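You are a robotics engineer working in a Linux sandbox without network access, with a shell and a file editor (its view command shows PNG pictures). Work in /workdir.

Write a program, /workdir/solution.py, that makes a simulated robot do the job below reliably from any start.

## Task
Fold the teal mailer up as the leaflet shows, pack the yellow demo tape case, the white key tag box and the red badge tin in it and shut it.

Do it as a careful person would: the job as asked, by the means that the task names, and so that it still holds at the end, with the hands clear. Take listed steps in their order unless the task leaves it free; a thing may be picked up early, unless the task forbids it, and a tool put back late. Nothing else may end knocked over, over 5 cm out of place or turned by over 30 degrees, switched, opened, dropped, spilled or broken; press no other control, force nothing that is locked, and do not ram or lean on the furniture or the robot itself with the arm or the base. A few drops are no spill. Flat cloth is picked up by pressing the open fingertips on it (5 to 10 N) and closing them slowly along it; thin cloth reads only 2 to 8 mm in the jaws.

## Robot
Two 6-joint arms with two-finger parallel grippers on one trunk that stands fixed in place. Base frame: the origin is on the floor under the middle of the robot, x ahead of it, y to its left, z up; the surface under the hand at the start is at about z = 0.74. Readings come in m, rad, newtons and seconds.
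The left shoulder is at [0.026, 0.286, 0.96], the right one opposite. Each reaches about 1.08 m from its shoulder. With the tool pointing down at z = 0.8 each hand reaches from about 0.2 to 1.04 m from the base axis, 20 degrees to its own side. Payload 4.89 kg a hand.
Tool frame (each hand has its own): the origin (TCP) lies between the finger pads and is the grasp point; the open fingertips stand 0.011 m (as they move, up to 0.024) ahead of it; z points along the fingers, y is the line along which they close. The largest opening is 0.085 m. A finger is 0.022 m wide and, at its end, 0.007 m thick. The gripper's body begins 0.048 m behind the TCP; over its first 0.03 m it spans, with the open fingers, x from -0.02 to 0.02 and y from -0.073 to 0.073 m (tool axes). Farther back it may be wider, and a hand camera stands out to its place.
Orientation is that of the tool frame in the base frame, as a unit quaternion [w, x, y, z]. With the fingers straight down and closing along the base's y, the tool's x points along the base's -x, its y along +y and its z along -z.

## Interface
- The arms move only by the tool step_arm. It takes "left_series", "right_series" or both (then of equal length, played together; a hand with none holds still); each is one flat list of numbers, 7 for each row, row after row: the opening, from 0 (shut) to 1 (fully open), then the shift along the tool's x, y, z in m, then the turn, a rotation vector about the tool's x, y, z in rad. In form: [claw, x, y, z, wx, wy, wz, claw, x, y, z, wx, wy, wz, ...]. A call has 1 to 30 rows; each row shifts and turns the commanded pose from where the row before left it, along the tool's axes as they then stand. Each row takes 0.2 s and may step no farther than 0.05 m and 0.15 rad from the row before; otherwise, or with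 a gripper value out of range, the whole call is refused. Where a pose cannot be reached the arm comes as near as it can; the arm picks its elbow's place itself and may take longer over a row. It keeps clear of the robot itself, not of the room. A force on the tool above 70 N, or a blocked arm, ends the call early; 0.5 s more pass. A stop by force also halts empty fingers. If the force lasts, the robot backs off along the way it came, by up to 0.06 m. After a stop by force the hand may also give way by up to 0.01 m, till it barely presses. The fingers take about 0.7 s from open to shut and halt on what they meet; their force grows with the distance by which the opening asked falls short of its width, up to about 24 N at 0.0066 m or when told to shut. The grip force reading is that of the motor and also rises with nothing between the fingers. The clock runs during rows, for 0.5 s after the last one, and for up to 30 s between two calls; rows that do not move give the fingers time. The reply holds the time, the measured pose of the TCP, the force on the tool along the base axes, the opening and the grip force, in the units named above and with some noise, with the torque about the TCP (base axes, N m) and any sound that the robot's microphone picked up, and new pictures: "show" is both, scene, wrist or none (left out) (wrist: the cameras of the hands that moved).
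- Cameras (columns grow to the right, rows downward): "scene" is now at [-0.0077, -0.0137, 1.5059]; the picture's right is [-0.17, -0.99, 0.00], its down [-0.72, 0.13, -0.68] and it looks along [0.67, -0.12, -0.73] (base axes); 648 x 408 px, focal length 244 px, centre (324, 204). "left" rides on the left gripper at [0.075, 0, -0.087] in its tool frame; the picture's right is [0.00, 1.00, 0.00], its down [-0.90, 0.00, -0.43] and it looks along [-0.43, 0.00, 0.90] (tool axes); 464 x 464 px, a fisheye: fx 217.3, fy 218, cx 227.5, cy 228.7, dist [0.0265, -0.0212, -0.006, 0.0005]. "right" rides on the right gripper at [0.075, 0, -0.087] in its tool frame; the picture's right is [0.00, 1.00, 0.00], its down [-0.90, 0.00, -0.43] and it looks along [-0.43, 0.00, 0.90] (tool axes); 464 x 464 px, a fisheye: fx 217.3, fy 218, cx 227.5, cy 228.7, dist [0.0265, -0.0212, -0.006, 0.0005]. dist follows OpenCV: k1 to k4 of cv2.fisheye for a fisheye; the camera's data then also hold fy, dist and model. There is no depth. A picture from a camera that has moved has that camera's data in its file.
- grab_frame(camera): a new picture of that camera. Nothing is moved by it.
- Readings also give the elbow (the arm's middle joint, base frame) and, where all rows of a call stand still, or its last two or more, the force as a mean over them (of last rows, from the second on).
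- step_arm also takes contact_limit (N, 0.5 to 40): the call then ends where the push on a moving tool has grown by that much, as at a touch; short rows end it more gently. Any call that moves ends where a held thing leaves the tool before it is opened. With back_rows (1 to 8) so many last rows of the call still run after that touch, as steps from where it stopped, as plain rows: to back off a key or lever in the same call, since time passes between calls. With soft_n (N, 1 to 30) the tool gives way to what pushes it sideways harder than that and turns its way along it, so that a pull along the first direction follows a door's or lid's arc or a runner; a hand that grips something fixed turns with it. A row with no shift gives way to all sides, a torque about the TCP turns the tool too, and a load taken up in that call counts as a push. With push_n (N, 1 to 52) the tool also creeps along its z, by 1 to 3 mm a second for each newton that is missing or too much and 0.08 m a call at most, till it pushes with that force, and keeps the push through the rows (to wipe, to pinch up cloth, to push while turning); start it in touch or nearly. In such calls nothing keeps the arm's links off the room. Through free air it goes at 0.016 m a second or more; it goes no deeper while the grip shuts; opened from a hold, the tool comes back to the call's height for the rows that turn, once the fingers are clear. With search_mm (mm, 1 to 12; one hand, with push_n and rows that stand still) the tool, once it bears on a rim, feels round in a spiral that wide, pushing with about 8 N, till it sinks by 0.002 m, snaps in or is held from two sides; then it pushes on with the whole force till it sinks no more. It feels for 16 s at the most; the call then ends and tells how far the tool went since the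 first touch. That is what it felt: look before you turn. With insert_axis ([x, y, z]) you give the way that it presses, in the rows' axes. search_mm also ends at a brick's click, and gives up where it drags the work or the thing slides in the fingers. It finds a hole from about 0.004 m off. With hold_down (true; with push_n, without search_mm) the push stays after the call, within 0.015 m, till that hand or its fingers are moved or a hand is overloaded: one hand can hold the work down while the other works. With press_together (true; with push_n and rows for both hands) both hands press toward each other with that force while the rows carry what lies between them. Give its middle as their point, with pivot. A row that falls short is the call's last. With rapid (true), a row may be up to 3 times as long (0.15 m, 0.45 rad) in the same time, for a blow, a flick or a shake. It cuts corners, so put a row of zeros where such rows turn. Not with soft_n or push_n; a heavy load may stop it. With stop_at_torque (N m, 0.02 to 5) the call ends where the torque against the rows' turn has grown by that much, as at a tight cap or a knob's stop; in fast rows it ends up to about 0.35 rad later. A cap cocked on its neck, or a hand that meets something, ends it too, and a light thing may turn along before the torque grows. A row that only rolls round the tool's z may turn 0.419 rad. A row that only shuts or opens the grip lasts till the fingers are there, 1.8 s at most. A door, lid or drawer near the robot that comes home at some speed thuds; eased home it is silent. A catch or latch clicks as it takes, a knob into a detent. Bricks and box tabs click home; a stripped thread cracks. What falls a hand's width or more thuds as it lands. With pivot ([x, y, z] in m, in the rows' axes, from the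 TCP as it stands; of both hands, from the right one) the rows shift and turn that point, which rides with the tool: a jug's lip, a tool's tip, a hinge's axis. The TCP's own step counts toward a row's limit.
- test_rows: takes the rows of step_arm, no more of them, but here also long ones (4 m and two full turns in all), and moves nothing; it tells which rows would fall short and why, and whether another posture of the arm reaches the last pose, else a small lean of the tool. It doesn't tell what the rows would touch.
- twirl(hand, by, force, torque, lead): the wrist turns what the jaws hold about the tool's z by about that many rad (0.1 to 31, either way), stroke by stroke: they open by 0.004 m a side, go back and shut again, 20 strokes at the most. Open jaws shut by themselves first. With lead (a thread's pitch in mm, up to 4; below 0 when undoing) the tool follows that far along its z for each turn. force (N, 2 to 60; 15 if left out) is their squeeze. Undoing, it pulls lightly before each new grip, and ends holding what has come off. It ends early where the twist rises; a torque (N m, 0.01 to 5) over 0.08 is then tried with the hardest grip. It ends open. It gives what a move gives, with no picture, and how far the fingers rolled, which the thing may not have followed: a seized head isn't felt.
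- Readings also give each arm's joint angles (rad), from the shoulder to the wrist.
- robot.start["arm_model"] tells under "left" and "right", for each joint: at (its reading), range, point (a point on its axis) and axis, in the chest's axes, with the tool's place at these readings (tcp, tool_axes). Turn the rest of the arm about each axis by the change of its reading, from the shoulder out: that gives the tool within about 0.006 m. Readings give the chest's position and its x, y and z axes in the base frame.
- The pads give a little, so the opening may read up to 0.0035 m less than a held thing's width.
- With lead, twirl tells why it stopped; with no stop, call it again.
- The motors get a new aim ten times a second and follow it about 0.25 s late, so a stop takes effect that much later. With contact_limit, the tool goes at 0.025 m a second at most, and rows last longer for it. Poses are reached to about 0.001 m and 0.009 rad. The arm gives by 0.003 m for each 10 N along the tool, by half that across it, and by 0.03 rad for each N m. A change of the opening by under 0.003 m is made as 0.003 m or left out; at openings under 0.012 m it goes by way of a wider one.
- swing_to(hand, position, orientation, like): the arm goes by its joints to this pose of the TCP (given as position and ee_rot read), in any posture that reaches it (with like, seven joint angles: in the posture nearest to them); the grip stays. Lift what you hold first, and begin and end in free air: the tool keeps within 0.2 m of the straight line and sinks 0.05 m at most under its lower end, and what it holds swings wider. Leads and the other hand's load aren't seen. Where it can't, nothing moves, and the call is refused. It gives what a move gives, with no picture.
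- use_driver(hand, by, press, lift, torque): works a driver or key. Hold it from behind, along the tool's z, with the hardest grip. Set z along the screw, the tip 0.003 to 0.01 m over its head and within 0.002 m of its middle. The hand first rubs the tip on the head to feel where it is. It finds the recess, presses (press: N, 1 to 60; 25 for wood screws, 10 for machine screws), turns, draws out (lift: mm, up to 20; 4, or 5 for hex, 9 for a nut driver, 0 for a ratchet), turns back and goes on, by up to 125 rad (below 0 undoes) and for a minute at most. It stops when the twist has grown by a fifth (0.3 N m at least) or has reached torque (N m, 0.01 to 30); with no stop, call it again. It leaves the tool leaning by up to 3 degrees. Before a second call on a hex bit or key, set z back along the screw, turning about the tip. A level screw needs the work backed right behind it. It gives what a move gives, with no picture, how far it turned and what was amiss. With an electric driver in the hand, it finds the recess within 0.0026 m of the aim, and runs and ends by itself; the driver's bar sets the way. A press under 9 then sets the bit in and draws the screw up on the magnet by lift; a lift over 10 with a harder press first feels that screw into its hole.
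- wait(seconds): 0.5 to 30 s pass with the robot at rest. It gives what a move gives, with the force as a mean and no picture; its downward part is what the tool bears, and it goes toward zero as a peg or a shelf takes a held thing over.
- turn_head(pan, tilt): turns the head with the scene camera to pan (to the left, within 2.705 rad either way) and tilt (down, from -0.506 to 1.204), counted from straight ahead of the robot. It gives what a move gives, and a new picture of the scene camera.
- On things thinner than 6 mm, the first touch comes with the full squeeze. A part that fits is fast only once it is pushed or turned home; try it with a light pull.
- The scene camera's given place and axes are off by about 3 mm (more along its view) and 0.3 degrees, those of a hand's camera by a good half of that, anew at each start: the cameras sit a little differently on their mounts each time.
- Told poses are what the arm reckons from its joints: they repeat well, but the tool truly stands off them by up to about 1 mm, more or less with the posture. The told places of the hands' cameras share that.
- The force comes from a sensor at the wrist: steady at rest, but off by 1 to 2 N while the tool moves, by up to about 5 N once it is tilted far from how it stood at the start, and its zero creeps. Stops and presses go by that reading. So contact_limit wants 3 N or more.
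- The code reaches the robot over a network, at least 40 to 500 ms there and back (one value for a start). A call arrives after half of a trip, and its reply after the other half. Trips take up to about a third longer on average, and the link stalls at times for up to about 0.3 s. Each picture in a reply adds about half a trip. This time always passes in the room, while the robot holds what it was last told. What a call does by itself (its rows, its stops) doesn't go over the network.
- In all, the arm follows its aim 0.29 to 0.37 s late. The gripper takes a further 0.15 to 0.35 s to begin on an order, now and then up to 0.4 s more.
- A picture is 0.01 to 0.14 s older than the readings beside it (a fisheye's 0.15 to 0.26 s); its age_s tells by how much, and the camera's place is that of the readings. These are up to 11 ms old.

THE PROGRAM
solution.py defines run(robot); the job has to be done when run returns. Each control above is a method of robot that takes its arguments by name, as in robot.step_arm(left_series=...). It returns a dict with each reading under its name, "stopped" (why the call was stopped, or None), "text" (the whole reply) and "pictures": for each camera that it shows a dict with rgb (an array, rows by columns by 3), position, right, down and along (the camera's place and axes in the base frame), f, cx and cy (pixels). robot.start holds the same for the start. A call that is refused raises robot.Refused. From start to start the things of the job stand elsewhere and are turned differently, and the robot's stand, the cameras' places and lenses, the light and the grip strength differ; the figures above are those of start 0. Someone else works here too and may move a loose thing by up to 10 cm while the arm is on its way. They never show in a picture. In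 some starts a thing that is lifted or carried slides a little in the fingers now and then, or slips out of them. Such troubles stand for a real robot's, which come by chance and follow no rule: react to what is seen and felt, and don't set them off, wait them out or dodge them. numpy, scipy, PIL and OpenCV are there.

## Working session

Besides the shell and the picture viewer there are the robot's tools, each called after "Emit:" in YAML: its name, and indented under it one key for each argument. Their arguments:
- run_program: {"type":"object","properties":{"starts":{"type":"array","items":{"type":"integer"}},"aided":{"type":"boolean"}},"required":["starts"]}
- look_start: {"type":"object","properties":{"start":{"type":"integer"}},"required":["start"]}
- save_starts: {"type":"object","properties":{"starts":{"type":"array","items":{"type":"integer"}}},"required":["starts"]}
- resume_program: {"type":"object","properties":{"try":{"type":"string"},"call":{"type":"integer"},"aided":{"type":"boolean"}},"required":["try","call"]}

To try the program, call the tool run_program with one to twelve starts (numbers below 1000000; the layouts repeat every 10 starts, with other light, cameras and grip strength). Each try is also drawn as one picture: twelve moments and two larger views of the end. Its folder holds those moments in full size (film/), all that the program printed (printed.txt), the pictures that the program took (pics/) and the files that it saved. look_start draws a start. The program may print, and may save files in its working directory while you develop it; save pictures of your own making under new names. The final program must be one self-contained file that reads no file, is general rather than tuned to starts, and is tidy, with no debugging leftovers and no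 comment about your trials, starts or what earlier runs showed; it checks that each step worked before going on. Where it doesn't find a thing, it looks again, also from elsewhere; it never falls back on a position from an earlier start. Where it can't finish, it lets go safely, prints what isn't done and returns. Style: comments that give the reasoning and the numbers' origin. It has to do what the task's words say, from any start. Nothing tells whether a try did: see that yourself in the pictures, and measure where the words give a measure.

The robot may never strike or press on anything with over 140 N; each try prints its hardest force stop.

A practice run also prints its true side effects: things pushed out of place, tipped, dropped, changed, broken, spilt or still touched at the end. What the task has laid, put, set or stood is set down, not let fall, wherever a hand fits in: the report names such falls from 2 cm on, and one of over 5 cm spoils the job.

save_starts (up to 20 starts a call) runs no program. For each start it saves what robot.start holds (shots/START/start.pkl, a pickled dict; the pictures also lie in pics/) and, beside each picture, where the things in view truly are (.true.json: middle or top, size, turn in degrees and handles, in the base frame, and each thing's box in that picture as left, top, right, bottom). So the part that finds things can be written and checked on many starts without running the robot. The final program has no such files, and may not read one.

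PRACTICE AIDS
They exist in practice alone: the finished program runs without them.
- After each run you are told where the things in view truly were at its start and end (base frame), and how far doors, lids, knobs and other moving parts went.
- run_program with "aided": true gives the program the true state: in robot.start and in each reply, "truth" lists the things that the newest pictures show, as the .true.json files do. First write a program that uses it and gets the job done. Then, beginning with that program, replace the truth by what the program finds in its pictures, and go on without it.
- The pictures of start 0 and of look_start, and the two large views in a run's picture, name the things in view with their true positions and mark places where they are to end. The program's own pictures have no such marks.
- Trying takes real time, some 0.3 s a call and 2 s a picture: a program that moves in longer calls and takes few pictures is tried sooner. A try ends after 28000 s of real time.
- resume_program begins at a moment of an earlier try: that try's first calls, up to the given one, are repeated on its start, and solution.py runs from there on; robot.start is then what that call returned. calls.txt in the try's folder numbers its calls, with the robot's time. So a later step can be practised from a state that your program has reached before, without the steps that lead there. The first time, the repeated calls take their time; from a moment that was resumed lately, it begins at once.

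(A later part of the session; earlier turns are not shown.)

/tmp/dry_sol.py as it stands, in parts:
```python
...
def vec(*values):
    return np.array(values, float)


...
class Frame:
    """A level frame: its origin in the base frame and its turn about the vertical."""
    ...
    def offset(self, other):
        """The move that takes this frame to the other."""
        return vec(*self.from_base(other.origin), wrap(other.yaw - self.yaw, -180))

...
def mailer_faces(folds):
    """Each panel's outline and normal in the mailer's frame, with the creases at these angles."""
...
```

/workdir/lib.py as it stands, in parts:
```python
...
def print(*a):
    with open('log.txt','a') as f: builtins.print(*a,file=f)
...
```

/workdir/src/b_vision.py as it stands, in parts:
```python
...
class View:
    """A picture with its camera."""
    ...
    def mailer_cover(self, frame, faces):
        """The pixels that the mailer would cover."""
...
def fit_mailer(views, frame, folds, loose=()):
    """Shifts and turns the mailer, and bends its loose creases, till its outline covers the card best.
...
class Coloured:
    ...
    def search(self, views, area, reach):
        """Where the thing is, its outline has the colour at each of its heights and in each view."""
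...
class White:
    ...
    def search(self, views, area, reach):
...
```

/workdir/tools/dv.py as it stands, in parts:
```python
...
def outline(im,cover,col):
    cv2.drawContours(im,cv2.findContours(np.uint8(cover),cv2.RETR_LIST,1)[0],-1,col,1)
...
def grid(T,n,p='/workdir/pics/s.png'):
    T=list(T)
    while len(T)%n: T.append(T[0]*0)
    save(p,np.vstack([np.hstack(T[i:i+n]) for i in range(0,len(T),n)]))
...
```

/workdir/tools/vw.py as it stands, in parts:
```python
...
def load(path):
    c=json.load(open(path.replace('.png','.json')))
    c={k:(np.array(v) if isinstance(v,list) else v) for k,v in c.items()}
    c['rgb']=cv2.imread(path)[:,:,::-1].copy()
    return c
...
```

Emit:
run_program:
  starts: [36,37,38,39,42]
  aided: true

```text
start 36: the program ran to its end; ended at 394 s after 161 calls; force stops 0; side effects: none; picture: runs/049_start36/film.png
truly, at the start (base frame, m): teal mailer middle [0.582, -0.121, 0.741], turned -76.0 degrees; yellow demo tape case middle [0.74, 0.225, 0.783], turned -90.0 degrees; teal mailer inside top [0.586, -0.12, 0.743], turned -76.0 degrees; white key tag box middle [0.547, 0.192, 0.757], turned -73.0 degrees; red badge tin middle [0.66, 0.225, 0.758], turned -90.0 degrees; order board middle [0.65, 0.225, 0.744], turned -90.0 degrees; green patch plug middle [0.762, 0.368, 0.754], turned -90.0 degrees; yellow patch plug middle [0.762, 0.328, 0.754], turned -90.0 degrees; red patch plug middle [0.762, 0.408, 0.754], turned -90.0 degrees; teal mailer right front ear middle [0.52, -0.256, 0.741], turned to -0.0 degrees (shut 90.0, open 0.0); blue patch plug middle [0.762, 0.448, 0.754], turned -90.0 degrees; teal mailer front wall middle [0.49, -0.143, 0.741], turned to 0.0 degrees (shut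 90.0, open 0.0); teal mailer right outer wall middle [0.613, -0.246, 0.741], turned to -0.0 degrees (shut 90.0, open 0.0); orange patch plug middle [0.762, 0.488, 0.754], turned -90.0 degrees; teal mailer right wall top middle [0.622, -0.284, 0.741], turned to 0.0 degrees (shut 90.0, open 0.0); teal mailer right inner wall middle [0.632, -0.321, 0.741], turned to 0.0 degrees (shut 90.0, open 0.0)
truly, at the end (base frame, m): teal mailer middle [0.468, -0.12, 0.741], turned -90.0 degrees; yellow demo tape case middle [0.74, 0.225, 0.783], turned -90.0 degrees; teal mailer inside top [0.472, -0.12, 0.743], turned -90.0 degrees; white key tag box middle [0.547, 0.192, 0.757], turned -73.0 degrees; red badge tin middle [0.66, 0.225, 0.758], turned -90.0 degrees; teal mailer tuck flap middle [0.544, -0.12, 0.959], turned to 1.0 degrees (shut 90.0, open 0.0); teal mailer left lid wing middle [0.537, -0.011, 0.87], turned to 0.2 degrees (shut 90.0, open 0.0); teal mailer lid middle [0.538, -0.12, 0.87], turned to 0.6 degrees (shut 90.0, open 0.0); teal mailer right lid wing middle [0.538, -0.228, 0.87], turned to 1.4 degrees (shut 90.0, open 0.0); teal mailer left inner wall middle [0.468, 0.03, 0.796], turned to 42.8 degrees (shut 90.0, open 0.0); teal mailer left back ear middle [0.503, -0.028, 0.778], turned to 85.8 degrees (shut 90.0, open 0.0); teal mailer left front ear middle [0.434, -0.029, 0.777], turned to 87.3 degrees (shut 90.0, open 0.0); teal mailer right front ear middle [0.435, -0.211, 0.777], turned to 88.1 degrees (shut 90.0, open 0.0); teal mailer front wall middle [0.408, -0.121, 0.777], turned to 87.4 degrees (shut 90.0, open 0.0); teal mailer right back ear middle [0.505, -0.212, 0.778], turned to 86.5 degrees (shut 90.0, open 0.0); teal mailer back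 wall middle [0.53, -0.12, 0.777], turned to 85.1 degrees (shut 90.0, open 0.0)
truly, parts that move: teal mailer right front ear turns from 90 (shut) to 0 (open) degrees: -0 at the start, -25.2 to 150.1 on the way, 88.1 at the end; teal mailer front wall turns from 90 (shut) to 0 (open) degrees: 0 at the start, -2.5 to 147.2 on the way, 87.4 at the end; teal mailer right outer wall turns from 90 (shut) to 0 (open) degrees: -0 at the start, -0 to 0.8 on the way, 0.2 at the end; teal mailer right wall top turns from 90 (shut) to 0 (open) degrees: 0 at the start, -1.2 to 0.1 on the way, -0.7 at the end; teal mailer right inner wall turns from 90 (shut) to 0 (open) degrees: 0 at the start, 0 to 1.3 on the way, 0.7 at the end; teal mailer right lid wing turns from 90 (shut) to 0 (open) degrees: 0 at the start, 0 to 7.8 on the way, 1.4 at the end; teal mailer right back ear turns from 90 (shut) to 0 (open) degrees: 0 at the start, -29.1 to 147.3 on the way, 86.5 at the end; teal mailer lid turns from 90 (shut) to 0 (open) degrees: -0 at the start, -0.1 to 7.5 on the way, 0.6 at the end
Could not fold and lock the side walls: the left inner wall has not come down.
Not done: fold and lock the side walls; pack the yellow demo tape case; pack the white key tag box; pack the red badge tin; fold the wings and the flap of the lid; shut the lid

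start 37: the program ran to its end; ended at 965 s after 423 calls; force stops 0; side effects: none; picture: runs/049_start37/film.png
truly, at the start (base frame, m): teal mailer middle [0.726, -0.141, 0.741], turned -103.0 degrees; yellow demo tape case middle [0.89, 0.175, 0.783], turned -90.0 degrees; teal mailer inside top [0.73, -0.142, 0.743], turned -103.0 degrees; white key tag box middle [0.68, 0.166, 0.757], turned 101.0 degrees; red badge tin middle [0.81, 0.175, 0.758], turned -90.0 degrees; teal mailer right front ear middle [0.609, -0.234, 0.741], turned to -0.0 degrees (shut 90.0, open 0.0); teal mailer front wall middle [0.634, -0.12, 0.741], turned to 0.0 degrees (shut 90.0, open 0.0); teal mailer right outer wall middle [0.697, -0.267, 0.741], turned to -0.0 degrees (shut 90.0, open 0.0); teal mailer right wall top middle [0.688, -0.305, 0.741], turned to 0.0 degrees (shut 90.0, open 0.0); teal mailer left front ear middle [0.661, -0.007, 0.741], turned to -0.0 degrees (shut 90.0, open 0.0); teal mailer right inner wall middle [0.68, -0.342, 0.741], turned to 0.0 degrees (shut 90.0, open 0.0); order board middle [0.8, 0.175, 0.744], turned -90.0 degrees; teal mailer left outer wall middle [0.755, -0.016, 0.741], turned to -0.0 degrees (shut 90.0, open 0.0); teal mailer right back ear middle [0.791, -0.276, 0.741], turned to 0.0 degrees (shut 90.0, open 0.0); teal mailer back wall middle [0.818, -0.163, 0.741], turned to -0.0 degrees (shut 90.0, open 0.0); teal mailer left inner wall middle [0.772, 0.06, 0.741], turned to 0.0 degrees (shut 90.0, open 0.0)
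truly, at the end (base frame, m): teal mailer left wall top middle [0.706, -0.089, 0.813], turned to 88.7 degrees (shut 90.0, open 0.0); teal mailer right wall top middle [0.706, -0.27, 0.812], turned to 92.1 degrees (shut 90.0, open 0.0); teal mailer left outer wall middle [0.706, -0.086, 0.777], turned to 89.6 degrees (shut 90.0, open 0.0); teal mailer left lid wing middle [0.706, -0.097, 0.787], turned to 89.2 degrees (shut 90.0, open 0.0); teal mailer right outer wall middle [0.706, -0.273, 0.777], turned to 89.6 degrees (shut 90.0, open 0.0); teal mailer right lid wing middle [0.706, -0.261, 0.787], turned to 90.0 degrees (shut 90.0, open 0.0); order board middle [0.8, 0.175, 0.744], turned -90.0 degrees; teal mailer lid middle [0.707, -0.179, 0.813], turned to 88.6 degrees (shut 90.0, open 0.0); teal mailer back wall middle [0.764, -0.179, 0.777], turned to 90.6 degrees (shut 90.0, open 0.0); teal mailer tuck flap middle [0.65, -0.179, 0.782], turned to 91.0 degrees (shut 90.0, open 0.0); teal mailer front wall middle [0.646, -0.179, 0.777], turned to 89.3 degrees (shut 90.0, open 0.0); yellow patch plug middle [0.912, 0.278, 0.754], turned -90.0 degrees; blue t-shirt middle [1.027, -0.573, 0.774], its own corners (two of the hem, then the upper outer ends) [[1.027, -0.642, 0.742], [1.027, -0.586, 0.741], [1.121, -0.546, 0.741], [0.945, -0.633, 0.745]], the middle of its top edge [1.032, -0.482, 0.741], 21% lying open; green patch plug middle [0.912, 0.318, 0.754], turned -90.0 degrees; red patch plug middle [0.912, 0.358, 0.754], turned -90.0 degrees; yellow patch lead middle [1.045, 0.278, 0.752]
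truly, parts that move: teal mailer right front ear turns from 90 (shut) to 0 (open) degrees: -0 at the start, -34.1 to 145 on the way, 89.5 at the end; teal mailer front wall turns from 90 (shut) to 0 (open) degrees: 0 at the start, -2.6 to 150.1 on the way, 89.3 at the end; teal mailer right outer wall turns from 90 (shut) to 0 (open) degrees: -0 at the start, -0 to 90.3 on the way, 89.6 at the end; teal mailer right wall top turns from 90 (shut) to 0 (open) degrees: 0 at the start, -1.3 to 99.5 on the way, 92.1 at the end; teal mailer left front ear turns from 90 (shut) to 0 (open) degrees: -0 at the start, -34.1 to 148.6 on the way, 89.5 at the end; teal mailer right inner wall turns from 90 (shut) to 0 (open) degrees: 0 at the start, 0 to 110.5 on the way, 87.3 at the end; teal mailer left outer wall turns from 90 (shut) to 0 (open) degrees: -0 at the start, -0 to 90.3 on the way, 89.6 at the end; teal mailer right back ear turns from 90 (shut) to 0 (open) degrees: 0 at the start, -29.5 to 151.1 on the way, 89.5 at the end
The mailer is folded, packed and shut.

start 38: the program ran to its end; ended at 392 s after 159 calls; force stops 0; side effects: none; picture: runs/049_start38/film.png
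truly, at the start (base frame, m): teal mailer middle [0.663, -0.054, 0.741], turned -106.0 degrees; yellow demo tape case middle [0.79, 0.275, 0.783], turned -90.0 degrees; teal mailer inside top [0.667, -0.055, 0.743], turned -106.0 degrees; white key tag box middle [0.599, 0.318, 0.757], turned -57.0 degrees; red badge tin middle [0.71, 0.275, 0.758], turned -90.0 degrees; teal mailer right outer wall middle [0.627, -0.178, 0.741], turned to -0.0 degrees (shut 90.0, open 0.0); teal mailer right front ear middle [0.541, -0.139, 0.741], turned to -0.0 degrees (shut 90.0, open 0.0); teal mailer right wall top middle [0.617, -0.215, 0.741], turned to 0.0 degrees (shut 90.0, open 0.0); teal mailer front wall middle [0.573, -0.027, 0.741], turned to 0.0 degrees (shut 90.0, open 0.0); teal mailer right inner wall middle [0.606, -0.252, 0.741], turned to 0.0 degrees (shut 90.0, open 0.0); teal mailer right back ear middle [0.72, -0.191, 0.741], turned to 0.0 degrees (shut 90.0, open 0.0); order board middle [0.7, 0.275, 0.744], turned -90.0 degrees; green patch plug middle [0.812, 0.418, 0.754], turned -90.0 degrees; yellow patch plug middle [0.812, 0.378, 0.754], turned -90.0 degrees; red patch plug middle [0.812, 0.458, 0.754], turned -90.0 degrees; teal mailer back wall middle [0.754, -0.08, 0.741], turned to -0.0 degrees (shut 90.0, open 0.0)
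truly, at the end (base frame, m): teal mailer middle [0.514, -0.083, 0.741], turned -92.0 degrees; yellow demo tape case middle [0.79, 0.275, 0.783], turned -90.0 degrees; teal mailer inside top [0.518, -0.083, 0.743], turned -92.0 degrees; white key tag box middle [0.599, 0.318, 0.757], turned -57.0 degrees; red badge tin middle [0.71, 0.275, 0.758], turned -90.0 degrees; teal mailer tuck flap middle [0.6, -0.086, 0.957], turned to 1.0 degrees (shut 90.0, open 0.0); teal mailer left lid wing middle [0.592, 0.023, 0.869], turned to 0.1 degrees (shut 90.0, open 0.0); teal mailer lid middle [0.589, -0.085, 0.869], turned to -0.7 degrees (shut 90.0, open 0.0); teal mailer left inner wall middle [0.518, 0.06, 0.807], turned to 16.9 degrees (shut 90.0, open 0.0); teal mailer right lid wing middle [0.585, -0.194, 0.869], turned to 1.3 degrees (shut 90.0, open 0.0); teal mailer left back ear middle [0.553, 0.006, 0.779], turned to 89.2 degrees (shut 90.0, open 0.0); teal mailer left front ear middle [0.483, 0.009, 0.776], turned to 87.3 degrees (shut 90.0, open 0.0); teal mailer right front ear middle [0.478, -0.173, 0.776], turned to 86.9 degrees (shut 90.0, open 0.0); teal mailer front wall middle [0.454, -0.081, 0.777], turned to 88.8 degrees (shut 90.0, open 0.0); teal mailer left wall top middle [0.518, 0.075, 0.772], turned to 76.4 degrees (shut 90.0, open 0.0); teal mailer right back ear middle [0.548, -0.176, 0.779], turned to 86.2 degrees (shut 90.0, open 0.0)
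truly, parts that move: teal mailer right outer wall turns from 90 (shut) to 0 (open) degrees: -0 at the start, -0 to 1.1 on the way, 0.1 at the end; teal mailer right front ear turns from 90 (shut) to 0 (open) degrees: -0 at the start, -32.1 to 148.4 on the way, 86.9 at the end; teal mailer right wall top turns from 90 (shut) to 0 (open) degrees: 0 at the start, -1.2 to 0.1 on the way, -0.8 at the end; teal mailer front wall turns from 90 (shut) to 0 (open) degrees: 0 at the start, -2.3 to 149.6 on the way, 88.8 at the end; teal mailer right inner wall turns from 90 (shut) to 0 (open) degrees: 0 at the start, 0 to 1.3 on the way, 0.8 at the end; teal mailer right back ear turns from 90 (shut) to 0 (open) degrees: 0 at the start, -27.8 to 147.2 on the way, 86.2 at the end; teal mailer back wall turns from 90 (shut) to 0 (open) degrees: -0 at the start, -0.8 to 148.2 on the way, 83.2 at the end; teal mailer left inner wall turns from 90 (shut) to 0 (open) degrees: 0 at the start, 0 to 110.6 on the way, 16.9 at the end
Could not fold and lock the side walls: the left inner wall has not come down.
Not done: fold and lock the side walls; pack the yellow demo tape case; pack the white key tag box; pack the red badge tin; fold the wings and the flap of the lid; shut the lid

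start 39: the program ran to its end; ended at 841 s after 398 calls; force stops 0; side effects: none; picture: runs/049_start39/film.png
truly, at the start (base frame, m): teal mailer middle [0.707, -0.2, 0.741], turned -78.0 degrees; yellow demo tape case middle [0.875, 0.123, 0.783], turned -89.0 degrees; teal mailer inside top [0.711, -0.199, 0.743], turned -78.0 degrees; white key tag box middle [0.69, 0.075, 0.757], turned 152.0 degrees; red badge tin middle [0.795, 0.121, 0.758], turned -89.0 degrees; teal mailer right front ear middle [0.639, -0.333, 0.741], turned to -0.0 degrees (shut 90.0, open 0.0); teal mailer front wall middle [0.615, -0.219, 0.741], turned to -0.0 degrees (shut 90.0, open 0.0); teal mailer right outer wall middle [0.733, -0.326, 0.741], turned to -0.0 degrees (shut 90.0, open 0.0); teal mailer right wall top middle [0.74, -0.364, 0.741], turned to 0.0 degrees (shut 90.0, open 0.0); teal mailer right inner wall middle [0.748, -0.402, 0.741], turned to 0.0 degrees (shut 90.0, open 0.0); teal mailer right back ear middle [0.821, -0.295, 0.741], turned to 0.0 degrees (shut 90.0, open 0.0); order board middle [0.785, 0.121, 0.744], turned -89.0 degrees; teal mailer left front ear middle [0.592, -0.104, 0.741], turned to -0.0 degrees (shut 90.0, open 0.0); teal mailer back wall middle [0.8, -0.181, 0.741], turned to -0.0 degrees (shut 90.0, open 0.0); red patch plug middle [0.912, 0.308, 0.754], turned -90.0 degrees; green patch plug middle [0.912, 0.268, 0.754], turned -90.0 degrees
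truly, at the end (base frame, m): teal mailer left wall top middle [0.693, -0.111, 0.812], turned to 91.0 degrees (shut 90.0, open 0.0); teal mailer right wall top middle [0.695, -0.291, 0.812], turned to 93.2 degrees (shut 90.0, open 0.0); teal mailer left outer wall middle [0.693, -0.108, 0.777], turned to 89.6 degrees (shut 90.0, open 0.0); teal mailer right outer wall middle [0.695, -0.295, 0.777], turned to 89.6 degrees (shut 90.0, open 0.0); teal mailer left lid wing middle [0.694, -0.119, 0.787], turned to 89.1 degrees (shut 90.0, open 0.0); teal mailer right lid wing middle [0.695, -0.284, 0.787], turned to 89.1 degrees (shut 90.0, open 0.0); order board middle [0.785, 0.121, 0.744], turned -89.0 degrees; teal mailer lid middle [0.695, -0.201, 0.813], turned to 88.5 degrees (shut 90.0, open 0.0); teal mailer back wall middle [0.753, -0.201, 0.777], turned to 90.8 degrees (shut 90.0, open 0.0); teal mailer tuck flap middle [0.638, -0.202, 0.782], turned to 91.2 degrees (shut 90.0, open 0.0); teal mailer front wall middle [0.635, -0.202, 0.777], turned to 89.3 degrees (shut 90.0, open 0.0); yellow patch plug middle [0.912, 0.228, 0.754], turned -90.0 degrees; green patch plug middle [0.912, 0.268, 0.754], turned -90.0 degrees; red patch plug middle [0.912, 0.308, 0.754], turned -90.0 degrees; blue t-shirt middle [1.027, -0.623, 0.774], its own corners (two of the hem, then the upper outer ends) [[1.027, -0.692, 0.742], [1.027, -0.636, 0.741], [1.121, -0.596, 0.741], [0.945, -0.683, 0.745]], the middle of its top edge [1.032, -0.532, 0.741], 21% lying open; yellow patch lead middle [1.045, 0.228, 0.752]
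truly, parts that move: teal mailer right front ear turns from 90 (shut) to 0 (open) degrees: -0 at the start, -23.1 to 144 on the way, 89.5 at the end; teal mailer front wall turns from 90 (shut) to 0 (open) degrees: -0 at the start, -2.3 to 146.4 on the way, 89.3 at the end; teal mailer right outer wall turns from 90 (shut) to 0 (open) degrees: -0 at the start, -0 to 90.3 on the way, 89.6 at the end; teal mailer right wall top turns from 90 (shut) to 0 (open) degrees: 0 at the start, -1.2 to 98.9 on the way, 93.2 at the end; teal mailer right inner wall turns from 90 (shut) to 0 (open) degrees: 0 at the start, 0 to 99.2 on the way, 86.2 at the end; teal mailer right back ear turns from 90 (shut) to 0 (open) degrees: 0 at the start, -35.4 to 151.9 on the way, 89.5 at the end; teal mailer left front ear turns from 90 (shut) to 0 (open) degrees: -0 at the start, -23.1 to 147 on the way, 89.5 at the end; teal mailer back wall turns from 90 (shut) to 0 (open) degrees: -0 at the start, -1.2 to 150.2 on the way, 90.8 at the end
The mailer is folded, packed and shut.

start 42: the program ran to its end; ended at 816 s after 386 calls; force stops 0; side effects: none; picture: runs/049_start42/film.png
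truly, at the start (base frame, m): teal mailer middle [0.652, -0.195, 0.741], turned -114.0 degrees; yellow demo tape case middle [0.74, 0.125, 0.783], turned -90.0 degrees; teal mailer inside top [0.655, -0.197, 0.743], turned -114.0 degrees; white key tag box middle [0.556, 0.08, 0.757], turned 178.0 degrees; red badge tin middle [0.66, 0.125, 0.758], turned -90.0 degrees; teal mailer right front ear middle [0.519, -0.263, 0.741], turned to -0.0 degrees (shut 90.0, open 0.0); teal mailer front wall middle [0.566, -0.157, 0.741], turned to 0.0 degrees (shut 90.0, open 0.0); teal mailer right outer wall middle [0.599, -0.313, 0.741], turned to -0.0 degrees (shut 90.0, open 0.0); teal mailer right wall top middle [0.583, -0.348, 0.741], turned to 0.0 degrees (shut 90.0, open 0.0); teal mailer right inner wall middle [0.567, -0.383, 0.741], turned to 0.0 degrees (shut 90.0, open 0.0); teal mailer right back ear middle [0.689, -0.34, 0.741], turned to 0.0 degrees (shut 90.0, open 0.0); teal mailer back wall middle [0.738, -0.234, 0.741], turned to -0.0 degrees (shut 90.0, open 0.0); teal mailer left front ear middle [0.614, -0.051, 0.741], turned to -0.0 degrees (shut 90.0, open 0.0); order board middle [0.65, 0.125, 0.744], turned -90.0 degrees; teal mailer left outer wall middle [0.705, -0.078, 0.741], turned to -0.0 degrees (shut 90.0, open 0.0); teal mailer left wall top middle [0.72, -0.042, 0.741], turned to 0.0 degrees (shut 90.0, open 0.0)
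truly, at the end (base frame, m): teal mailer right wall top middle [0.704, -0.291, 0.812], turned to 91.6 degrees (shut 90.0, open 0.0); teal mailer left wall top middle [0.707, -0.11, 0.813], turned to 88.8 degrees (shut 90.0, open 0.0); teal mailer right outer wall middle [0.704, -0.294, 0.777], turned to 89.6 degrees (shut 90.0, open 0.0); teal mailer left outer wall middle [0.707, -0.107, 0.777], turned to 89.6 degrees (shut 90.0, open 0.0); teal mailer right lid wing middle [0.704, -0.282, 0.787], turned to 90.7 degrees (shut 90.0, open 0.0); teal mailer left lid wing middle [0.707, -0.119, 0.787], turned to 90.3 degrees (shut 90.0, open 0.0); order board middle [0.65, 0.125, 0.744], turned -90.0 degrees; teal mailer lid middle [0.706, -0.201, 0.813], turned to 88.5 degrees (shut 90.0, open 0.0); yellow patch plug middle [0.762, 0.228, 0.754], turned -90.0 degrees; teal mailer back wall middle [0.764, -0.201, 0.777], turned to 90.8 degrees (shut 90.0, open 0.0); blue t-shirt middle [0.877, -0.623, 0.774], its own corners (two of the hem, then the upper outer ends) [[0.877, -0.692, 0.742], [0.877, -0.636, 0.741], [0.971, -0.596, 0.741], [0.795, -0.683, 0.745]], the middle of its top edge [0.882, -0.532, 0.741], 21% lying open; teal mailer tuck flap middle [0.649, -0.2, 0.782], turned to 91.2 degrees (shut 90.0, open 0.0); teal mailer front wall middle [0.646, -0.2, 0.777], turned to 89.3 degrees (shut 90.0, open 0.0); yellow patch lead middle [0.895, 0.228, 0.752]; green patch plug middle [0.762, 0.268, 0.754], turned -90.0 degrees; green patch lead middle [0.895, 0.268, 0.752]
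truly, parts that move: teal mailer right front ear turns from 90 (shut) to 0 (open) degrees: -0 at the start, -18.4 to 145.8 on the way, 89.5 at the end; teal mailer front wall turns from 90 (shut) to 0 (open) degrees: 0 at the start, -2.3 to 144.7 on the way, 89.3 at the end; teal mailer right outer wall turns from 90 (shut) to 0 (open) degrees: -0 at the start, -0 to 90.3 on the way, 89.6 at the end; teal mailer right wall top turns from 90 (shut) to 0 (open) degrees: 0 at the start, -1.1 to 99.7 on the way, 91.6 at the end; teal mailer right inner wall turns from 90 (shut) to 0 (open) degrees: 0 at the start, 0 to 110.2 on the way, 87.8 at the end; teal mailer right back ear turns from 90 (shut) to 0 (open) degrees: 0 at the start, -33.4 to 151 on the way, 89.5 at the end; teal mailer back wall turns from 90 (shut) to 0 (open) degrees: -0 at the start, -1.1 to 149.7 on the way, 90.8 at the end; teal mailer left front ear turns from 90 (shut) to 0 (open) degrees: -0 at the start, -18.4 to 145.4 on the way, 89.5 at the end
The mailer is folded, packed and shut.
```

```bash
cd /workdir; for s in 36 38; do echo "--- $s"; grep "^  S" runs/049_start$s/log.txt | cut -c1-200;  sed -n '/== fold and lock/,$p' runs/049_start$s/log.txt | cut -c1-175; done; for s in 37 39 42; do echo "--- $s"; grep -E "^  S|EXC|heard|False" runs/049_start$s/log.txt | cut -c1-150 | head -7; done
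```

```text
--- 36
  S Bwall 86, Fwall 87, LBear -13, LFear -11, RBear -13, RFear -11 []
  S Bwall 79, Fwall 90, LBear 86, LFear 87, RBear 87, RFear 88 []
== fold and lock the side walls
     ~ truth teal mailer [ 486. -120.  742.] -> [ 469. -122.  742.] -90.0 tilt 0
#117 t296 r [ 35.1 -76.2  47.1] F [-0.2  1.6  0.8] gap 2.8 
#118 t299 l [-120.6  150.1  143.2] F [ 0.3  1.4 -1.7] 
#119 t300 l [-119.9  100.2  142.9] F [ 0.7  0.6 -2.4] 
#120 t304 l [-119.9   58.6  142.8] F [ 1.   1.5 -1.6] 
#121 t306 l [-120.1   80.   142.7] F [ 0.6  0.4 -2.1] 
#122 t308 l [-220.5    0.8  142.2] F [ 1.1  0.9 -2.6] 
#123 t310 l [-215.4   59.8  160.6] F [ 0.4 -0.1 -1.4] 
  V #125 mailer True match 0.95 seen err [ 2.8  0.2 -0.3  1. ] used [-1.2  0.2 -0.3  0.2] Bwall 85/84.2 0.2s
#126 t315 l [-230.7  -51.   -23.1] F [ 0.2  0.8 -2.7] 
#127 t322 l [-100.6   -0.4  129.5] F [-0.1  0.9 -1.3] 
#128 t324 l [-52.2  -0.3 112.8] F [-1.6  0.8 -0.9] 
#129 t327 l [-79.5  -0.7  91.7] F [0.1 0.1 0.3] gap 68.3 
#130 t329 l [-66.6  -0.4  64. ] F [0.1 0.6 1.1] gap 68.3 
#131 t331 l [-69.2  -0.3  38.7] F [ 0.5 -0.8  1.5] gap 56.0 
#132 t333 l [-80.4   0.1  15.4] F [ 0.5 -0.6 -0.4] gap 33.6 
#133 t337 l [-88.7  -0.   19.8] F [ 3.  -0.5  1.5] gap 12.9 
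#134 t339 l [-89.5  -0.1  19.9] F [1.3 0.4 1.7] gap 9.1 
#135 t341 r [ 34.3 -58.6  46.8] F [0.3 1.1 0.7] gap 33.9 
#136 t343 r [221.4 -20.7 141. ] F [-0.6  1.   1.1] gap 33.9 
#137 t347 r [120.7 149.5 143.6] F [-1.1  2.3  1.2] 
#138 t349 r [120.7  99.7 143.6] F [-1.5  2.9  1.7] 
#139 t353 r [121.1  58.4 143.1] F [-1.2  3.8  1.5] 
#140 t355 r [121.1  79.2 143.1] F [-0.8  2.4  1.3] 
#141 t357 r [221.   -0.1 142. ] F [-1.   2.3  1.4] 
#142 t361 r [ 33.8 -59.8  46.7] F [-0.1  0.8  1.2] gap 42.3 
#143 t363 r [ 34.2 -60.4  46.6] F [0.  0.1 1. ] gap 3.2 
#144 t364 l [-90.4  -0.3  19.3] F [ 0.9 -0.8 -0.7] gap 40.3 
#145 t366 l [-90.1  -0.4  92.2] F [-0.5  0.  -0.7] gap 40.3 
#146 t367 l [-88.8   0.1  88.8] F [ 0.1 -0.1  0. ] 
#147 t369 l [-88.3   0.   80. ] F [-0.1 -0.5  0.5] stopped in row 5 (left hand): the held thing left the tool
#149 t372 l [-88.1   0.2  73.8] F [ 0.2 -0.6  0.2] stopped in row 5 (left hand): TOUCH
#150 t374 l [-87.5   0.3  66.2] F [-0.6 -3.7 18.5] 
#151 t375 l [-88.7   0.3  80.6] F [ 0.1 -0.5 -0.1] 
#152 t376 l [-88.7   0.4 112.9] F [-0.  -0.1 -0.3] 
#153 t378 l [-89.6  -0.2  92.2] F [-0.2 -0.1 -0.4] gap 39.9 
#154 t381 l [-89.9  -0.3  19.6] F [-1.3  0.   1.2] gap 40.3 
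#155 t382 l [-90.   -0.4  18.8] F [-0.4  0.2 -0.2] gap 3.2 
EXC Trouble('the left inner wall has not come down') [('g', 1595), ('fold_side_walls', 1096), ('new', 1547), ('lock_side_wall', 1118)]
#156 t385 l [-89.7  -0.4  19.3] F [1.6 0.2 1. ] gap 24.5 
#157 t387 l [-90.1   0.   89. ] F [ 0.   0.4 -0.7] gap 24.1 
#158 t388 l [-90.    0.2 219.7] F [-0.  -0.5 -0.4] gap 24.1 
#159 t390 r [ 34.  -60.2  46.6] F [-0.4  1.4  0.7] gap 17.8 
#160 t392 r [ 54.5 -60.3 113.8] F [-0.1  1.   0.6] gap 17.8 
#161 t394 r [ 54.6 -61.3 220.5] F [-0.6  1.2  0.4] gap 17.8 
--- 38
  S Bwall 86, Fwall 88, LBear -12, LFear -14, RBear -12, RFear -14 []
  S Bwall 78, Fwall 90, LBear 89, LFear 87, RBear 86, RFear 87 []
== fold and lock the side walls
     ~ truth teal mailer [541. -82. 742.] -> [514. -81. 742.] -92.0 tilt 0
#117 t296 r [ 26.3 -94.5  47.6] F [-0.2 -0.7 -0.2] gap 2.8 
#118 t299 l [-119.8  150.3  140.5] F [-1.   0.7  0.2] 
#119 t301 l [-120.5  100.4  140.9] F [-0.8  1.3  0.2] 
#120 t305 l [-120.3   59.4  141. ] F [-0.8  1.   0.2] 
#121 t307 l [-120.6   79.8  140.9] F [-0.9  0.2  0.4] 
#122 t309 l [-220.     0.2  142.2] F [-0.6  1.   0.2] 
#123 t311 l [-214.4   60.   160.1] F [-0.3  0.  -0.1] 
  V #125 mailer True match 0.94 seen err [ 2.  10.2 -0.1  2.9] used [ 0.6  7.2 -0.1  2. ] Bwall 86/83.9 0.2s
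#126 t316 l [-232.1  -52.4  -23. ] F [-1.6  0.8 -0.1] 
#127 t322 l [-100.1    0.1  127.8] F [-1.5  0.6 -0.4] 
#128 t325 l [-52.8  -0.3 110.4] F [-2.4  0.8  1.9] 
#129 t327 l [-79.7  -0.5  90.5] F [-1.1 -0.1  2. ] gap 68.9 
#130 t329 l [-67.1  -0.2  62.4] F [-1.5  0.7  2. ] gap 68.9 
#131 t331 l [-70.   -1.2  36.9] F [-0.2  0.6  2.3] gap 56.3 
#132 t334 l [-81.5  -0.7  13.6] F [1.5 0.1 1. ] gap 32.9 
#133 t337 l [-90.2  -0.7  17.6] F [ 3.1 -1.2 -1.1] gap 13.6 
#134 t340 l [-91.6  -0.8  17.2] F [-0.4 -0.5 -0.5] gap 9.5 
#135 t341 r [ 30.1 -66.9  47.8] F [-0.5 -0.4  0.2] gap 33.9 
#136 t343 r [219.5 -20.5 142.1] F [-0.6 -0.2 -0.2] gap 33.9 
#137 t348 r [119.9 149.9 144. ] F [-0.3 -0.1 -0.6] 
#138 t349 r [120.2  99.6 143.8] F [-1.1 -0.6 -0.1] 
#139 t353 r [120.7  58.4 144.1] F [-0.2  2.3 -0.6] 
#140 t355 r [120.   79.4 143.9] F [-0.2 -0.6 -1. ] 
#141 t357 r [220.7  -0.4 143.5] F [-0.7 -0.1 -0.5] 
#142 t361 r [ 30.2 -67.8  47.8] F [-0.3 -0.1  0.6] gap 42.0 
#143 t363 r [ 29.3 -67.6  47.2] F [-1.9  1.2  0.1] gap 3.2 
#144 t365 l [-91.   -0.8  17.6] F [-0.  -0.1 -0.7] gap 39.9 
#145 t366 l [-90.   -0.6  90.5] F [-0.1 -0.2  0.3] gap 39.9 
#146 t367 l [-88.9  -0.7  86.4] F [ 0.   0.3 -0.2] 
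#147 t370 l [-88.9  -0.2  76.4] F [-0.2  0.2  1.2] stopped in row 8 (left hand): TOUCH
#148 t372 l [-88.   -0.5  75.5] F [-1.6 -3.1 21.2] 
#149 t373 l [-88.5  -0.7  89.2] F [ 0.1 -0.4 -0.5] 
#150 t374 l [-88.4   0.6 113.2] F [ 0.1 -0.3 -0.2] 
#151 t376 l [-90.2   0.3  91.8] F [-0.  -0.3  0.1] gap 39.9 
#152 t379 l [-90.5   0.8  19.2] F [-0.5  0.1  0.3] gap 39.9 
#153 t381 l [-89.6   0.7  20.2] F [1.4 0.4 3.3] gap 3.2 
EXC Trouble('the left inner wall has not come down') [('g', 1595), ('fold_side_walls', 1096), ('new', 1547), ('lock_side_wall', 1118)]
#154 t383 l [-89.7   0.2  19.1] F [ 0.4 -0.2  0.5] gap 24.1 
#155 t385 l [-90.2   0.2  89. ] F [ 0.1 -0.2 -0.6] gap 24.1 
#156 t386 l [-90.    1.  220.1] F [ 0.3 -0.4 -0.6] gap 24.1 
#157 t389 r [ 29.9 -67.7  47.2] F [-0.3 -0.4 -0.2] gap 17.8 
#158 t391 r [ 49.6 -68.7 114.6] F [-0.2 -0.7 -0.6] gap 17.8 
#159 t392 r [ 48.7 -68.9 220.8] F [-0.2 -0.3 -0.9] gap 17.8 
--- 37
  S Bwall 86, Fwall 88, LBear -13, LFear -16, RBear -13, RFear -16 []
  S Bwall 79, Fwall 90, LBear 86, LFear 87, RBear 89, RFear 85 []
#185 t490 l [-88.5   0.2  74.4] F [-0.4 -1.2  0.3] heard: click, click ; stopped in row 9 (left hand): TOUCH
  S Bwall 90, Fwall 90, LBear 90, LFear 90, Lin 88, Lout 90, Ltop 91, RBear 89, RFear 85 []
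#217 t560 r [87.1 -1.4 74.7] F [-1.1 -0.1  0.9] heard: click, click ; stopped in row 9 (right hand): TOUCH
  S Bwall 90, Fwall 90, LBear 90, LFear 90, Lin 88, Lout 90, Ltop 91, RBear 90, RFear 90, Rin 86, Rout 90, Rtop 94 [('case', [-351.0, 272.0, 43.0], 0,
  S Bwall 90, Fwall 90, LBear 90, LFear 90, Lin 89, Lout 90, Ltop 91, RBear 90, RFear 90, Rin 86, Rout 90, Rtop 94 [('case', [2.0, -25.0, 37.0], 0, 0)
--- 39
  S Bwall 88, Fwall 86, LBear -16, LFear -9, RBear -16, RFear -9 []
  S Bwall 78, Fwall 90, LBear 86, LFear 86, RBear 89, RFear 85 []
#149 t382 l [-88.4   0.   75.1] F [-0.8  0.4  0.4] heard: click, click ; stopped in row 9 (left hand): TOUCH
  S Bwall 90, Fwall 90, LBear 90, LFear 90, Lin 86, Lout 90, Ltop 93, RBear 89, RFear 84 []
#176 t438 r [89.4 -0.3 19.9] F [-0.2 -0.2  0. ] gap 13.1 heard: click, click ; stopped in row 15 (right hand): the held thing left the tool
  S Bwall 90, Fwall 90, LBear 90, LFear 90, Lin 87, Lout 90, Ltop 93, RBear 90, RFear 90, Rin 85, Rout 90, Rtop 94 [('case', [-354.0, 257.0, 43.0], 1,
  S Bwall 90, Fwall 90, LBear 90, LFear 90, Lin 87, Lout 90, Ltop 93, RBear 90, RFear 90, Rin 85, Rout 90, Rtop 94 [('case', [4.0, -27.0, 37.0], 1, 0)
--- 42
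  S Bwall 87, Fwall 85, LBear -15, LFear -7, RBear -15, RFear -7 []
  S Bwall 79, Fwall 89, LBear 89, LFear 85, RBear 89, RFear 86 []
#150 t377 l [-88.2  -0.1  75.1] F [-0.5 -0.6  0.9] heard: click, click ; stopped in row 9 (left hand): TOUCH
  S Bwall 88, Fwall 89, LBear 90, LFear 90, Lin 89, Lout 90, Ltop 91, RBear 89, RFear 86 []
#182 t442 r [88.3 -0.9 74.8] F [ 0.1 -0.6  1. ] heard: click, click ; stopped in row 9 (right hand): TOUCH
  S Bwall 89, Fwall 90, LBear 90, LFear 90, Lin 89, Lout 90, Ltop 90, RBear 90, RFear 90, Rin 87, Rout 90, Rtop 93 [('case', [-354.0, 265.0, 43.0], 2,
  S Bwall 89, Fwall 90, LBear 90, LFear 90, Lin 89, Lout 90, Ltop 90, RBear 90, RFear 90, Rin 87, Rout 90, Rtop 93 [('case', [-1.0, -29.0, 37.0], 0, 0
```

View /workdir/runs/049_start36/film.png

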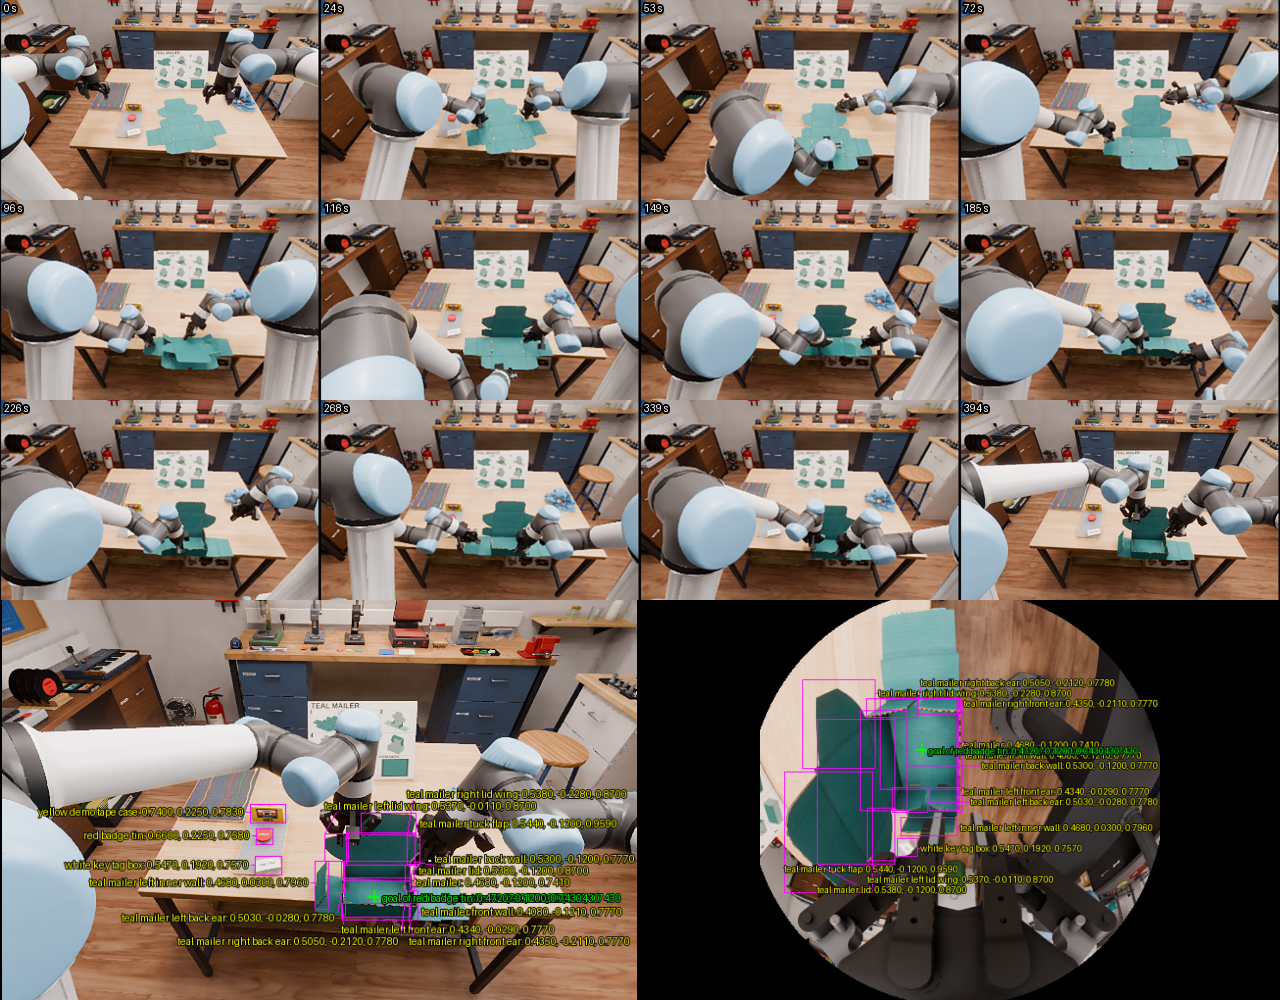

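```bash
cd /workdir && grep -E "^  V|^==|gap [23]\.|~ truth" runs/049_start38/log.txt | cut -c1-175 | head -40; for s in 048_start30 048_start31 048_start33 048_start34 048_start35 049_start36 049_start37 049_start39 049_start42; do echo $s; grep -E "^  V.*mailer" runs/$s/log.txt | python3 -c "
import sys,re,numpy as np
E=[];U=[];M=[]
for l in sys.stdin:
    a=re.findall(r'\[([^\]]*)\]',l); E.append([float(x) for x in a[0].split()]); U.append([float(x) for x in a[1].split()]); M.append(float(re.search(r'match (\S+)',l)[1]))
E=np.array(E);U=np.array(U); print('  seen max',np.abs(E).max(0),'used max',np.abs(U).max(0),'match min',min(M), 'used v', U[:,1].round().astype(int).tolist())"; done
```

```text
== find the mailer, the table edge and the order board
  V #4 blank True match 0.96 seen err [ 1.   0.6  0.  -0.2] used [ 1.   0.6  0.  -0.2]  0.6s
  V #4 search yellow demo tape case 0.92 err [0.5 2.2 0.5 0. ] (109, 17, 69) tilt 0 0.3s
  V #4 search white key tag box 1.05 err [ 5.1 -4.4  0.5  0. ] (74, 40, 17) tilt 0 2.4s
  V #4 search red badge tin 0.98 err [ 2.3  0.2  0.  -0. ] (54, 54, 18) tilt 0 0.1s
  V survey edge [503.2   0.4 740. ] -90.0 board [703. 271. 740.] -94 true [700. 275. 744.] work [541.2 -81.9 740. ]
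== draw the blank to the table edge
  V #8 blank True match 0.97 seen err [ 0.2  0.1  0.  -0.2] used [ 0.2  0.1  0.  -0.2]  0.5s
  V #14 stayed True match 0.96 seen err [ 0.7  0.6 -0.1 -0.6] used [ 0.2  0.1 -0.1 -0.2]  0.2s
     ~ truth teal mailer [663. -54. 741.] -> [541. -83. 741.] -90.0 tilt 0
  V #19 blank True match 0.98 seen err [-0.1  0.5 -0.1 -0.2] used [-0.1  0.5 -0.1 -0.2]  0.5s
== fold up the back and front walls
  V #47 mailer True match 0.96 seen err [ 1.   1.4 -0.1 -0.8] used [ 1.   1.4 -0.1 -0.8] Bwall 88/86.5 0.2s
  V #69 mailer True match 0.95 seen err [ 0.4  0.5 -0.1 -0.5] used [ 0.4  0.5 -0.1 -0.5] Bwall 88/86.1, Fwall 88/88.1 0.2s
== fold in the ears
#72 t180 l [-33.6 -59.   43.8] F [-0.6  0.4  0. ] gap 2.8 
  V #75 mailer True match 0.95 seen err [ 1.4 -0.5 -0.1 -0.5] used [ 0.4  0.5 -0.1 -0.5] Bwall 86/84.5 0.1s
  V #82 mailer True match 0.94 seen err [-0.1  4.  -0.1 -1.8] used [ 0.4  0.5 -0.1 -0.5] Bwall 82/79.8, RFear 85/87.2 0.4s
  V #89 mailer True match 0.95 seen err [ 0.4  1.5 -0.1 -0.9] used [ 0.4  0.5 -0.1 -0.5] Bwall 82/80.3, RBear 89/86.5 0.3s
  V #96 mailer True match 0.95 seen err [-0.1  0.5 -0.1 -0.9] used [-0.1  0.5 -0.1 -0.9] Bwall 81/80.2 0.3s
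#99 t246 r [ 33.1 -59.1  47.7] F [-0.3 -0.5  0.1] gap 2.8 
  V #102 mailer True match 0.95 seen err [-0.1  4.  -0.1  0.9] used [-1.1 -0.5 -0.1  0.1] Bwall 82/79.8 0.2s
  V #109 mailer True match 0.95 seen err [ 0.4  6.5 -0.1  2. ] used [ 0.4  6.5 -0.1  2. ] Bwall 80/78.6, LFear 86/87.3 0.2s
  V #116 mailer True match 0.94 seen err [ 0.3  8.5 -0.1  2. ] used [ 0.4  6.5 -0.1  2. ] Bwall 80/77.9, LBear 92/89.2 0.2s
== fold and lock the side walls
     ~ truth teal mailer [541. -82. 742.] -> [514. -81. 742.] -92.0 tilt 0
#117 t296 r [ 26.3 -94.5  47.6] F [-0.2 -0.7 -0.2] gap 2.8 
  V #125 mailer True match 0.94 seen err [ 2.  10.2 -0.1  2.9] used [ 0.6  7.2 -0.1  2. ] Bwall 86/83.9 0.2s
#143 t363 r [ 29.3 -67.6  47.2] F [-1.9  1.2  0.1] gap 3.2 
#153 t381 l [-89.6   0.7  20.2] F [1.4 0.4 3.3] gap 3.2 
048_start30
  seen max [3.8 4.5 0.6 1.2] used max [2.3 1.  0.6 1.4] match min 0.91 used v [0, 0, 0, 0, 0, 0, -1, -1, -1, 0, 1, 0, 0, 0, 0, 0, 0, 0, 0, 0, 0, 0, 0, 0, 0, 0, 0, 0, 0, 0, 0, 1, -1, -1]
048_start31
  seen max [4.8 7.9 0.6 1.9] used max [4.5 7.9 0.6 1.9] match min 0.93 used v [1, 0, 8, -3, -3, 0, 0, 0, 0, 6, -1, -1, 0, 1, -1, -1, -1, -1, -1, -1, -1, -1, -1, -1, -1, -1, -1, -1, -1, -2, -1, -1, 0, -2]
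048_start33
  seen max [4.9 4.5 0.4 1.8] used max [3.  2.  0.4 0.6] match min 0.87 used v [0, 0, 1, 1, 1, 0, 0, 0, 0, 0, 0, 2, 0, 0, 2, 2, 2, 2, 2, 2, 2, 0, 0, 0, 2, 2, 2, 1, 0, 1, 1, 1, 0, 0]
048_start34
  seen max [4.  8.1 0.2 1.6] used max [3.  8.1 0.2 1.6] match min 0.9 used v [1, 1, 8, 8, 8, 1, 0, 0, 0, 0, 2, 2, 0, 0, 0, 0, 0, 0, 0, 0, 0, 0, 0, 0, 2, 2, 2, 0, 0, 0, 0, 2, 0, 0]
048_start35
  seen max [6.5 6.4 0.  2.6] used max [6.5 6.4 0.  2.6] match min 0.88 used v [-1, 0, 6, 6, 0, -2, 0, 0, 0, 1, -1, -1, 0, 0, -1, -1, -1, -1, -1, -1, -1, -1, -1, -1, 0, 0, 2, 0, 0, 0, 0, -1, 0, -2]
049_start36
  seen max [4.  3.4 0.3 1.8] used max [2.5 1.5 0.3 0.6] match min 0.95 used v [-1, -2, -1, -1, -1, -1, -1, -1, -1, 0]
049_start37
  seen max [4.6 5.5 0.3 3.1] used max [2.7 5.5 0.3 3.1] match min 0.9 used v [1, 2, 6, 6, 6, 0, 0, 0, 0, 0, 2, 0, -1, -1, 2, 2, 2, 2, 2, 2, 2, 1, 1, 1, 1, 1, 0, 1, 1, 1, 1, 1, 3, 1, 0, 0]
049_start39
  seen max [4.8 6.3 0.8 1.2] used max [1.5 6.3 0.8 1.2] match min 0.91 used v [0, 0, 6, 6, 6, 0, 0, 0, 0, -1, 0, 0, -1, -1, 0, 0, 0, 0, 0, 0, 0, 0, 0, 0, 0, 0, 0, -1, -1, -1, -1, -1, -2, 0, -2]
049_start42
  seen max [5.5 8.2 0.  2.8] used max [4.1 7.  0.  2.8] match min 0.82 used v [0, 1, 6, 6, 0, 0, 7, 6, 6, 6, 5, 1, 0, 0, 0, 0, 0, 0, 0, 0, 0, 0, 0, 0, 2, 1, 1, 0, 0, 0, 0, 4, 6, 3, 0, 0]
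```

```bash
cd /workdir && cat tools/dv.py; ls runs/049_start38/pics | head -50 | tr '\n' ' '
```

```text
import sys,glob,re,json; sys.path.insert(0,'/workdir/tools')
exec(open('/workdir/src/a_model.py').read()+open('/workdir/src/b_vision.py').read())
from vw import load,save
np.set_printoptions(precision=1,suppress=True,linewidth=200)
def V(run,n):
    f=sorted(glob.glob(f'/workdir/runs/{run}*/pics/{n:03d}_*.png'))[-1]; return View(load(f))
def outline(im,cover,col):
    cv2.drawContours(im,cv2.findContours(np.uint8(cover),cv2.RETR_LIST,1)[0],-1,col,1)
def crop(v,im,P,r=70,k=3):
    c=np.int32(v.project(np.array(P,float))); im=np.pad(im,((300,300),(300,300),(0,0)))
    c=np.clip(c,-200,660)
    return cv2.resize(im[c[1]+300-r:c[1]+300+r,c[0]+300-r:c[0]+300+r],None,fx=k,fy=k,interpolation=cv2.INTER_NEAREST)
def grid(T,n,p='/workdir/pics/s.png'):
    T=list(T)
    while len(T)%n: T.append(T[0]*0)
    save(p,np.vstack([np.hstack(T[i:i+n]) for i in range(0,len(T),n)]))
def dataset():
    out=[]
    for d in sorted(glob.glob('/workdir/runs/044_*')):
        fs=sorted(glob.glob(d+'/pics/*.png'))[3:]; T=json.loads(open(d+'/truth.txt').readlines()[-1])['T']
        L=[Lying(Frame(*(1000*vec(*T[th.name]['centre'][:2])),749,T[th.name]['yaw']),size) for th,size in zip(THINGS,((109,17,69),KEY_BOX,TIN))]
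        b=T['order board']; m=T['teal mailer']
        out.append(dict(name=d[-2:],views=[View(load(f)) for f in fs],true=L,board=Frame(*(1000*vec(*b['centre'][:2])),740,b['yaw']),blank=Frame(*(1000*vec(*m['centre'][:2])),740,m['yaw'])))
    return out
000_left.json 000_left.png 000_right.json 000_right.png 000_scene.json 000_scene.png 003_left.json 003_left.png 004_right.json 004_right.png 008_left.json 008_left.png 009_right.json 009_right.png 015_left.json 015_left.png 016_right.json 016_right.png 021_left.json 021_left.png 022_right.json 022_right.png 060_left.json 060_left.png 061_right.json 061_right.png 088_left.json 088_left.png 089_right.json 089_right.png 096_right.json 096_right.png 105_right.json 105_right.png 114_right.json 114_right.png 120_left.json 120_left.png 121_right.json 121_right.png 128_left.json 128_left.png 136_left.json 136_left.png 145_left.json 145_left.png 155_left.json 155_left.png 
```

```bash
cd /workdir && cat >> tools/dv.py <<'EOF'
def shots(run):
    """(call, View, true frame, true folds) of every grab of an aided dev run"""
    d=glob.glob(f'/workdir/runs/{run}*')[0]; fs=[f for f in sorted(glob.glob(d+'/pics/*.png')) if not f.split('/')[-1].startswith('000')]
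    out=[]
    for l,f in zip(open(d+'/truth.txt'),fs):
        j=json.loads(l); T=j['T']; m=T['teal mailer']
        folds={n.replace('teal mailer ','').replace('lid wing','wing').replace('tuck flap','flap'):t['now'] for n,t in T.items() if 'now' in t}
        out.append((j['n'],f,Frame(*(1000*vec(*m['centre'][:2])),740,m['yaw']),folds,T))
    return out
def overlay(v,frame,folds,col=(255,0,255),im=None):
    im=np.uint8(v.rgb).copy() if im is None else im; outline(im,v.mailer_cover(frame,mailer_faces(folds)),col); return im
def tealmap(v):
    return np.uint8(np.dstack([128-127*v.teal,128+127*v.teal,128+0*v.teal]))
EOF
python3 - <<'EOF'
exec(open('/workdir/tools/dv.py').read())
T=[]
for n,f,fr,folds,_ in shots('049_start38'):
    if n in (116,125):
        v=View(load(f)); T+=[cv2.resize(x,None,fx=1.4,fy=1.4) for x in (overlay(v,fr,folds),overlay(v,fr,folds,(0,0,0),tealmap(v)))]
        print(n,folds, fr.offset(fit_mailer([v],fr,folds,['back wall'])[0]))
grid(T,2)
EOF
```

```text
116 {'right outer wall': 0.1, 'right front ear': 87.2, 'right wall top': -1.0, 'front wall': 89.6, 'right inner wall': 1.0, 'right back ear': 86.5, 'back wall': 77.9, 'left inner wall': 0.7, 'right wing': 0.7, 'left wall top': -0.7, 'lid': 0.7, 'left outer wall': 0.1, 'left back ear': 89.2, 'left wing': 0.0, 'left front ear': 87.3, 'flap': 1.2} [0.  3.  0.  0.4]
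125 {'right outer wall': 0.1, 'right front ear': 87.1, 'right wall top': -1.0, 'front wall': 89.7, 'right inner wall': 1.0, 'right back ear': 86.4, 'back wall': 83.9, 'left inner wall': 0.6, 'right wing': 0.7, 'left wall top': -0.7, 'lid': 0.9, 'left outer wall': 0.1, 'left back ear': 89.2, 'left wing': 1.5, 'left front ear': 87.3, 'flap': 1.1} [0.5 2.5 0.  0.8]
```

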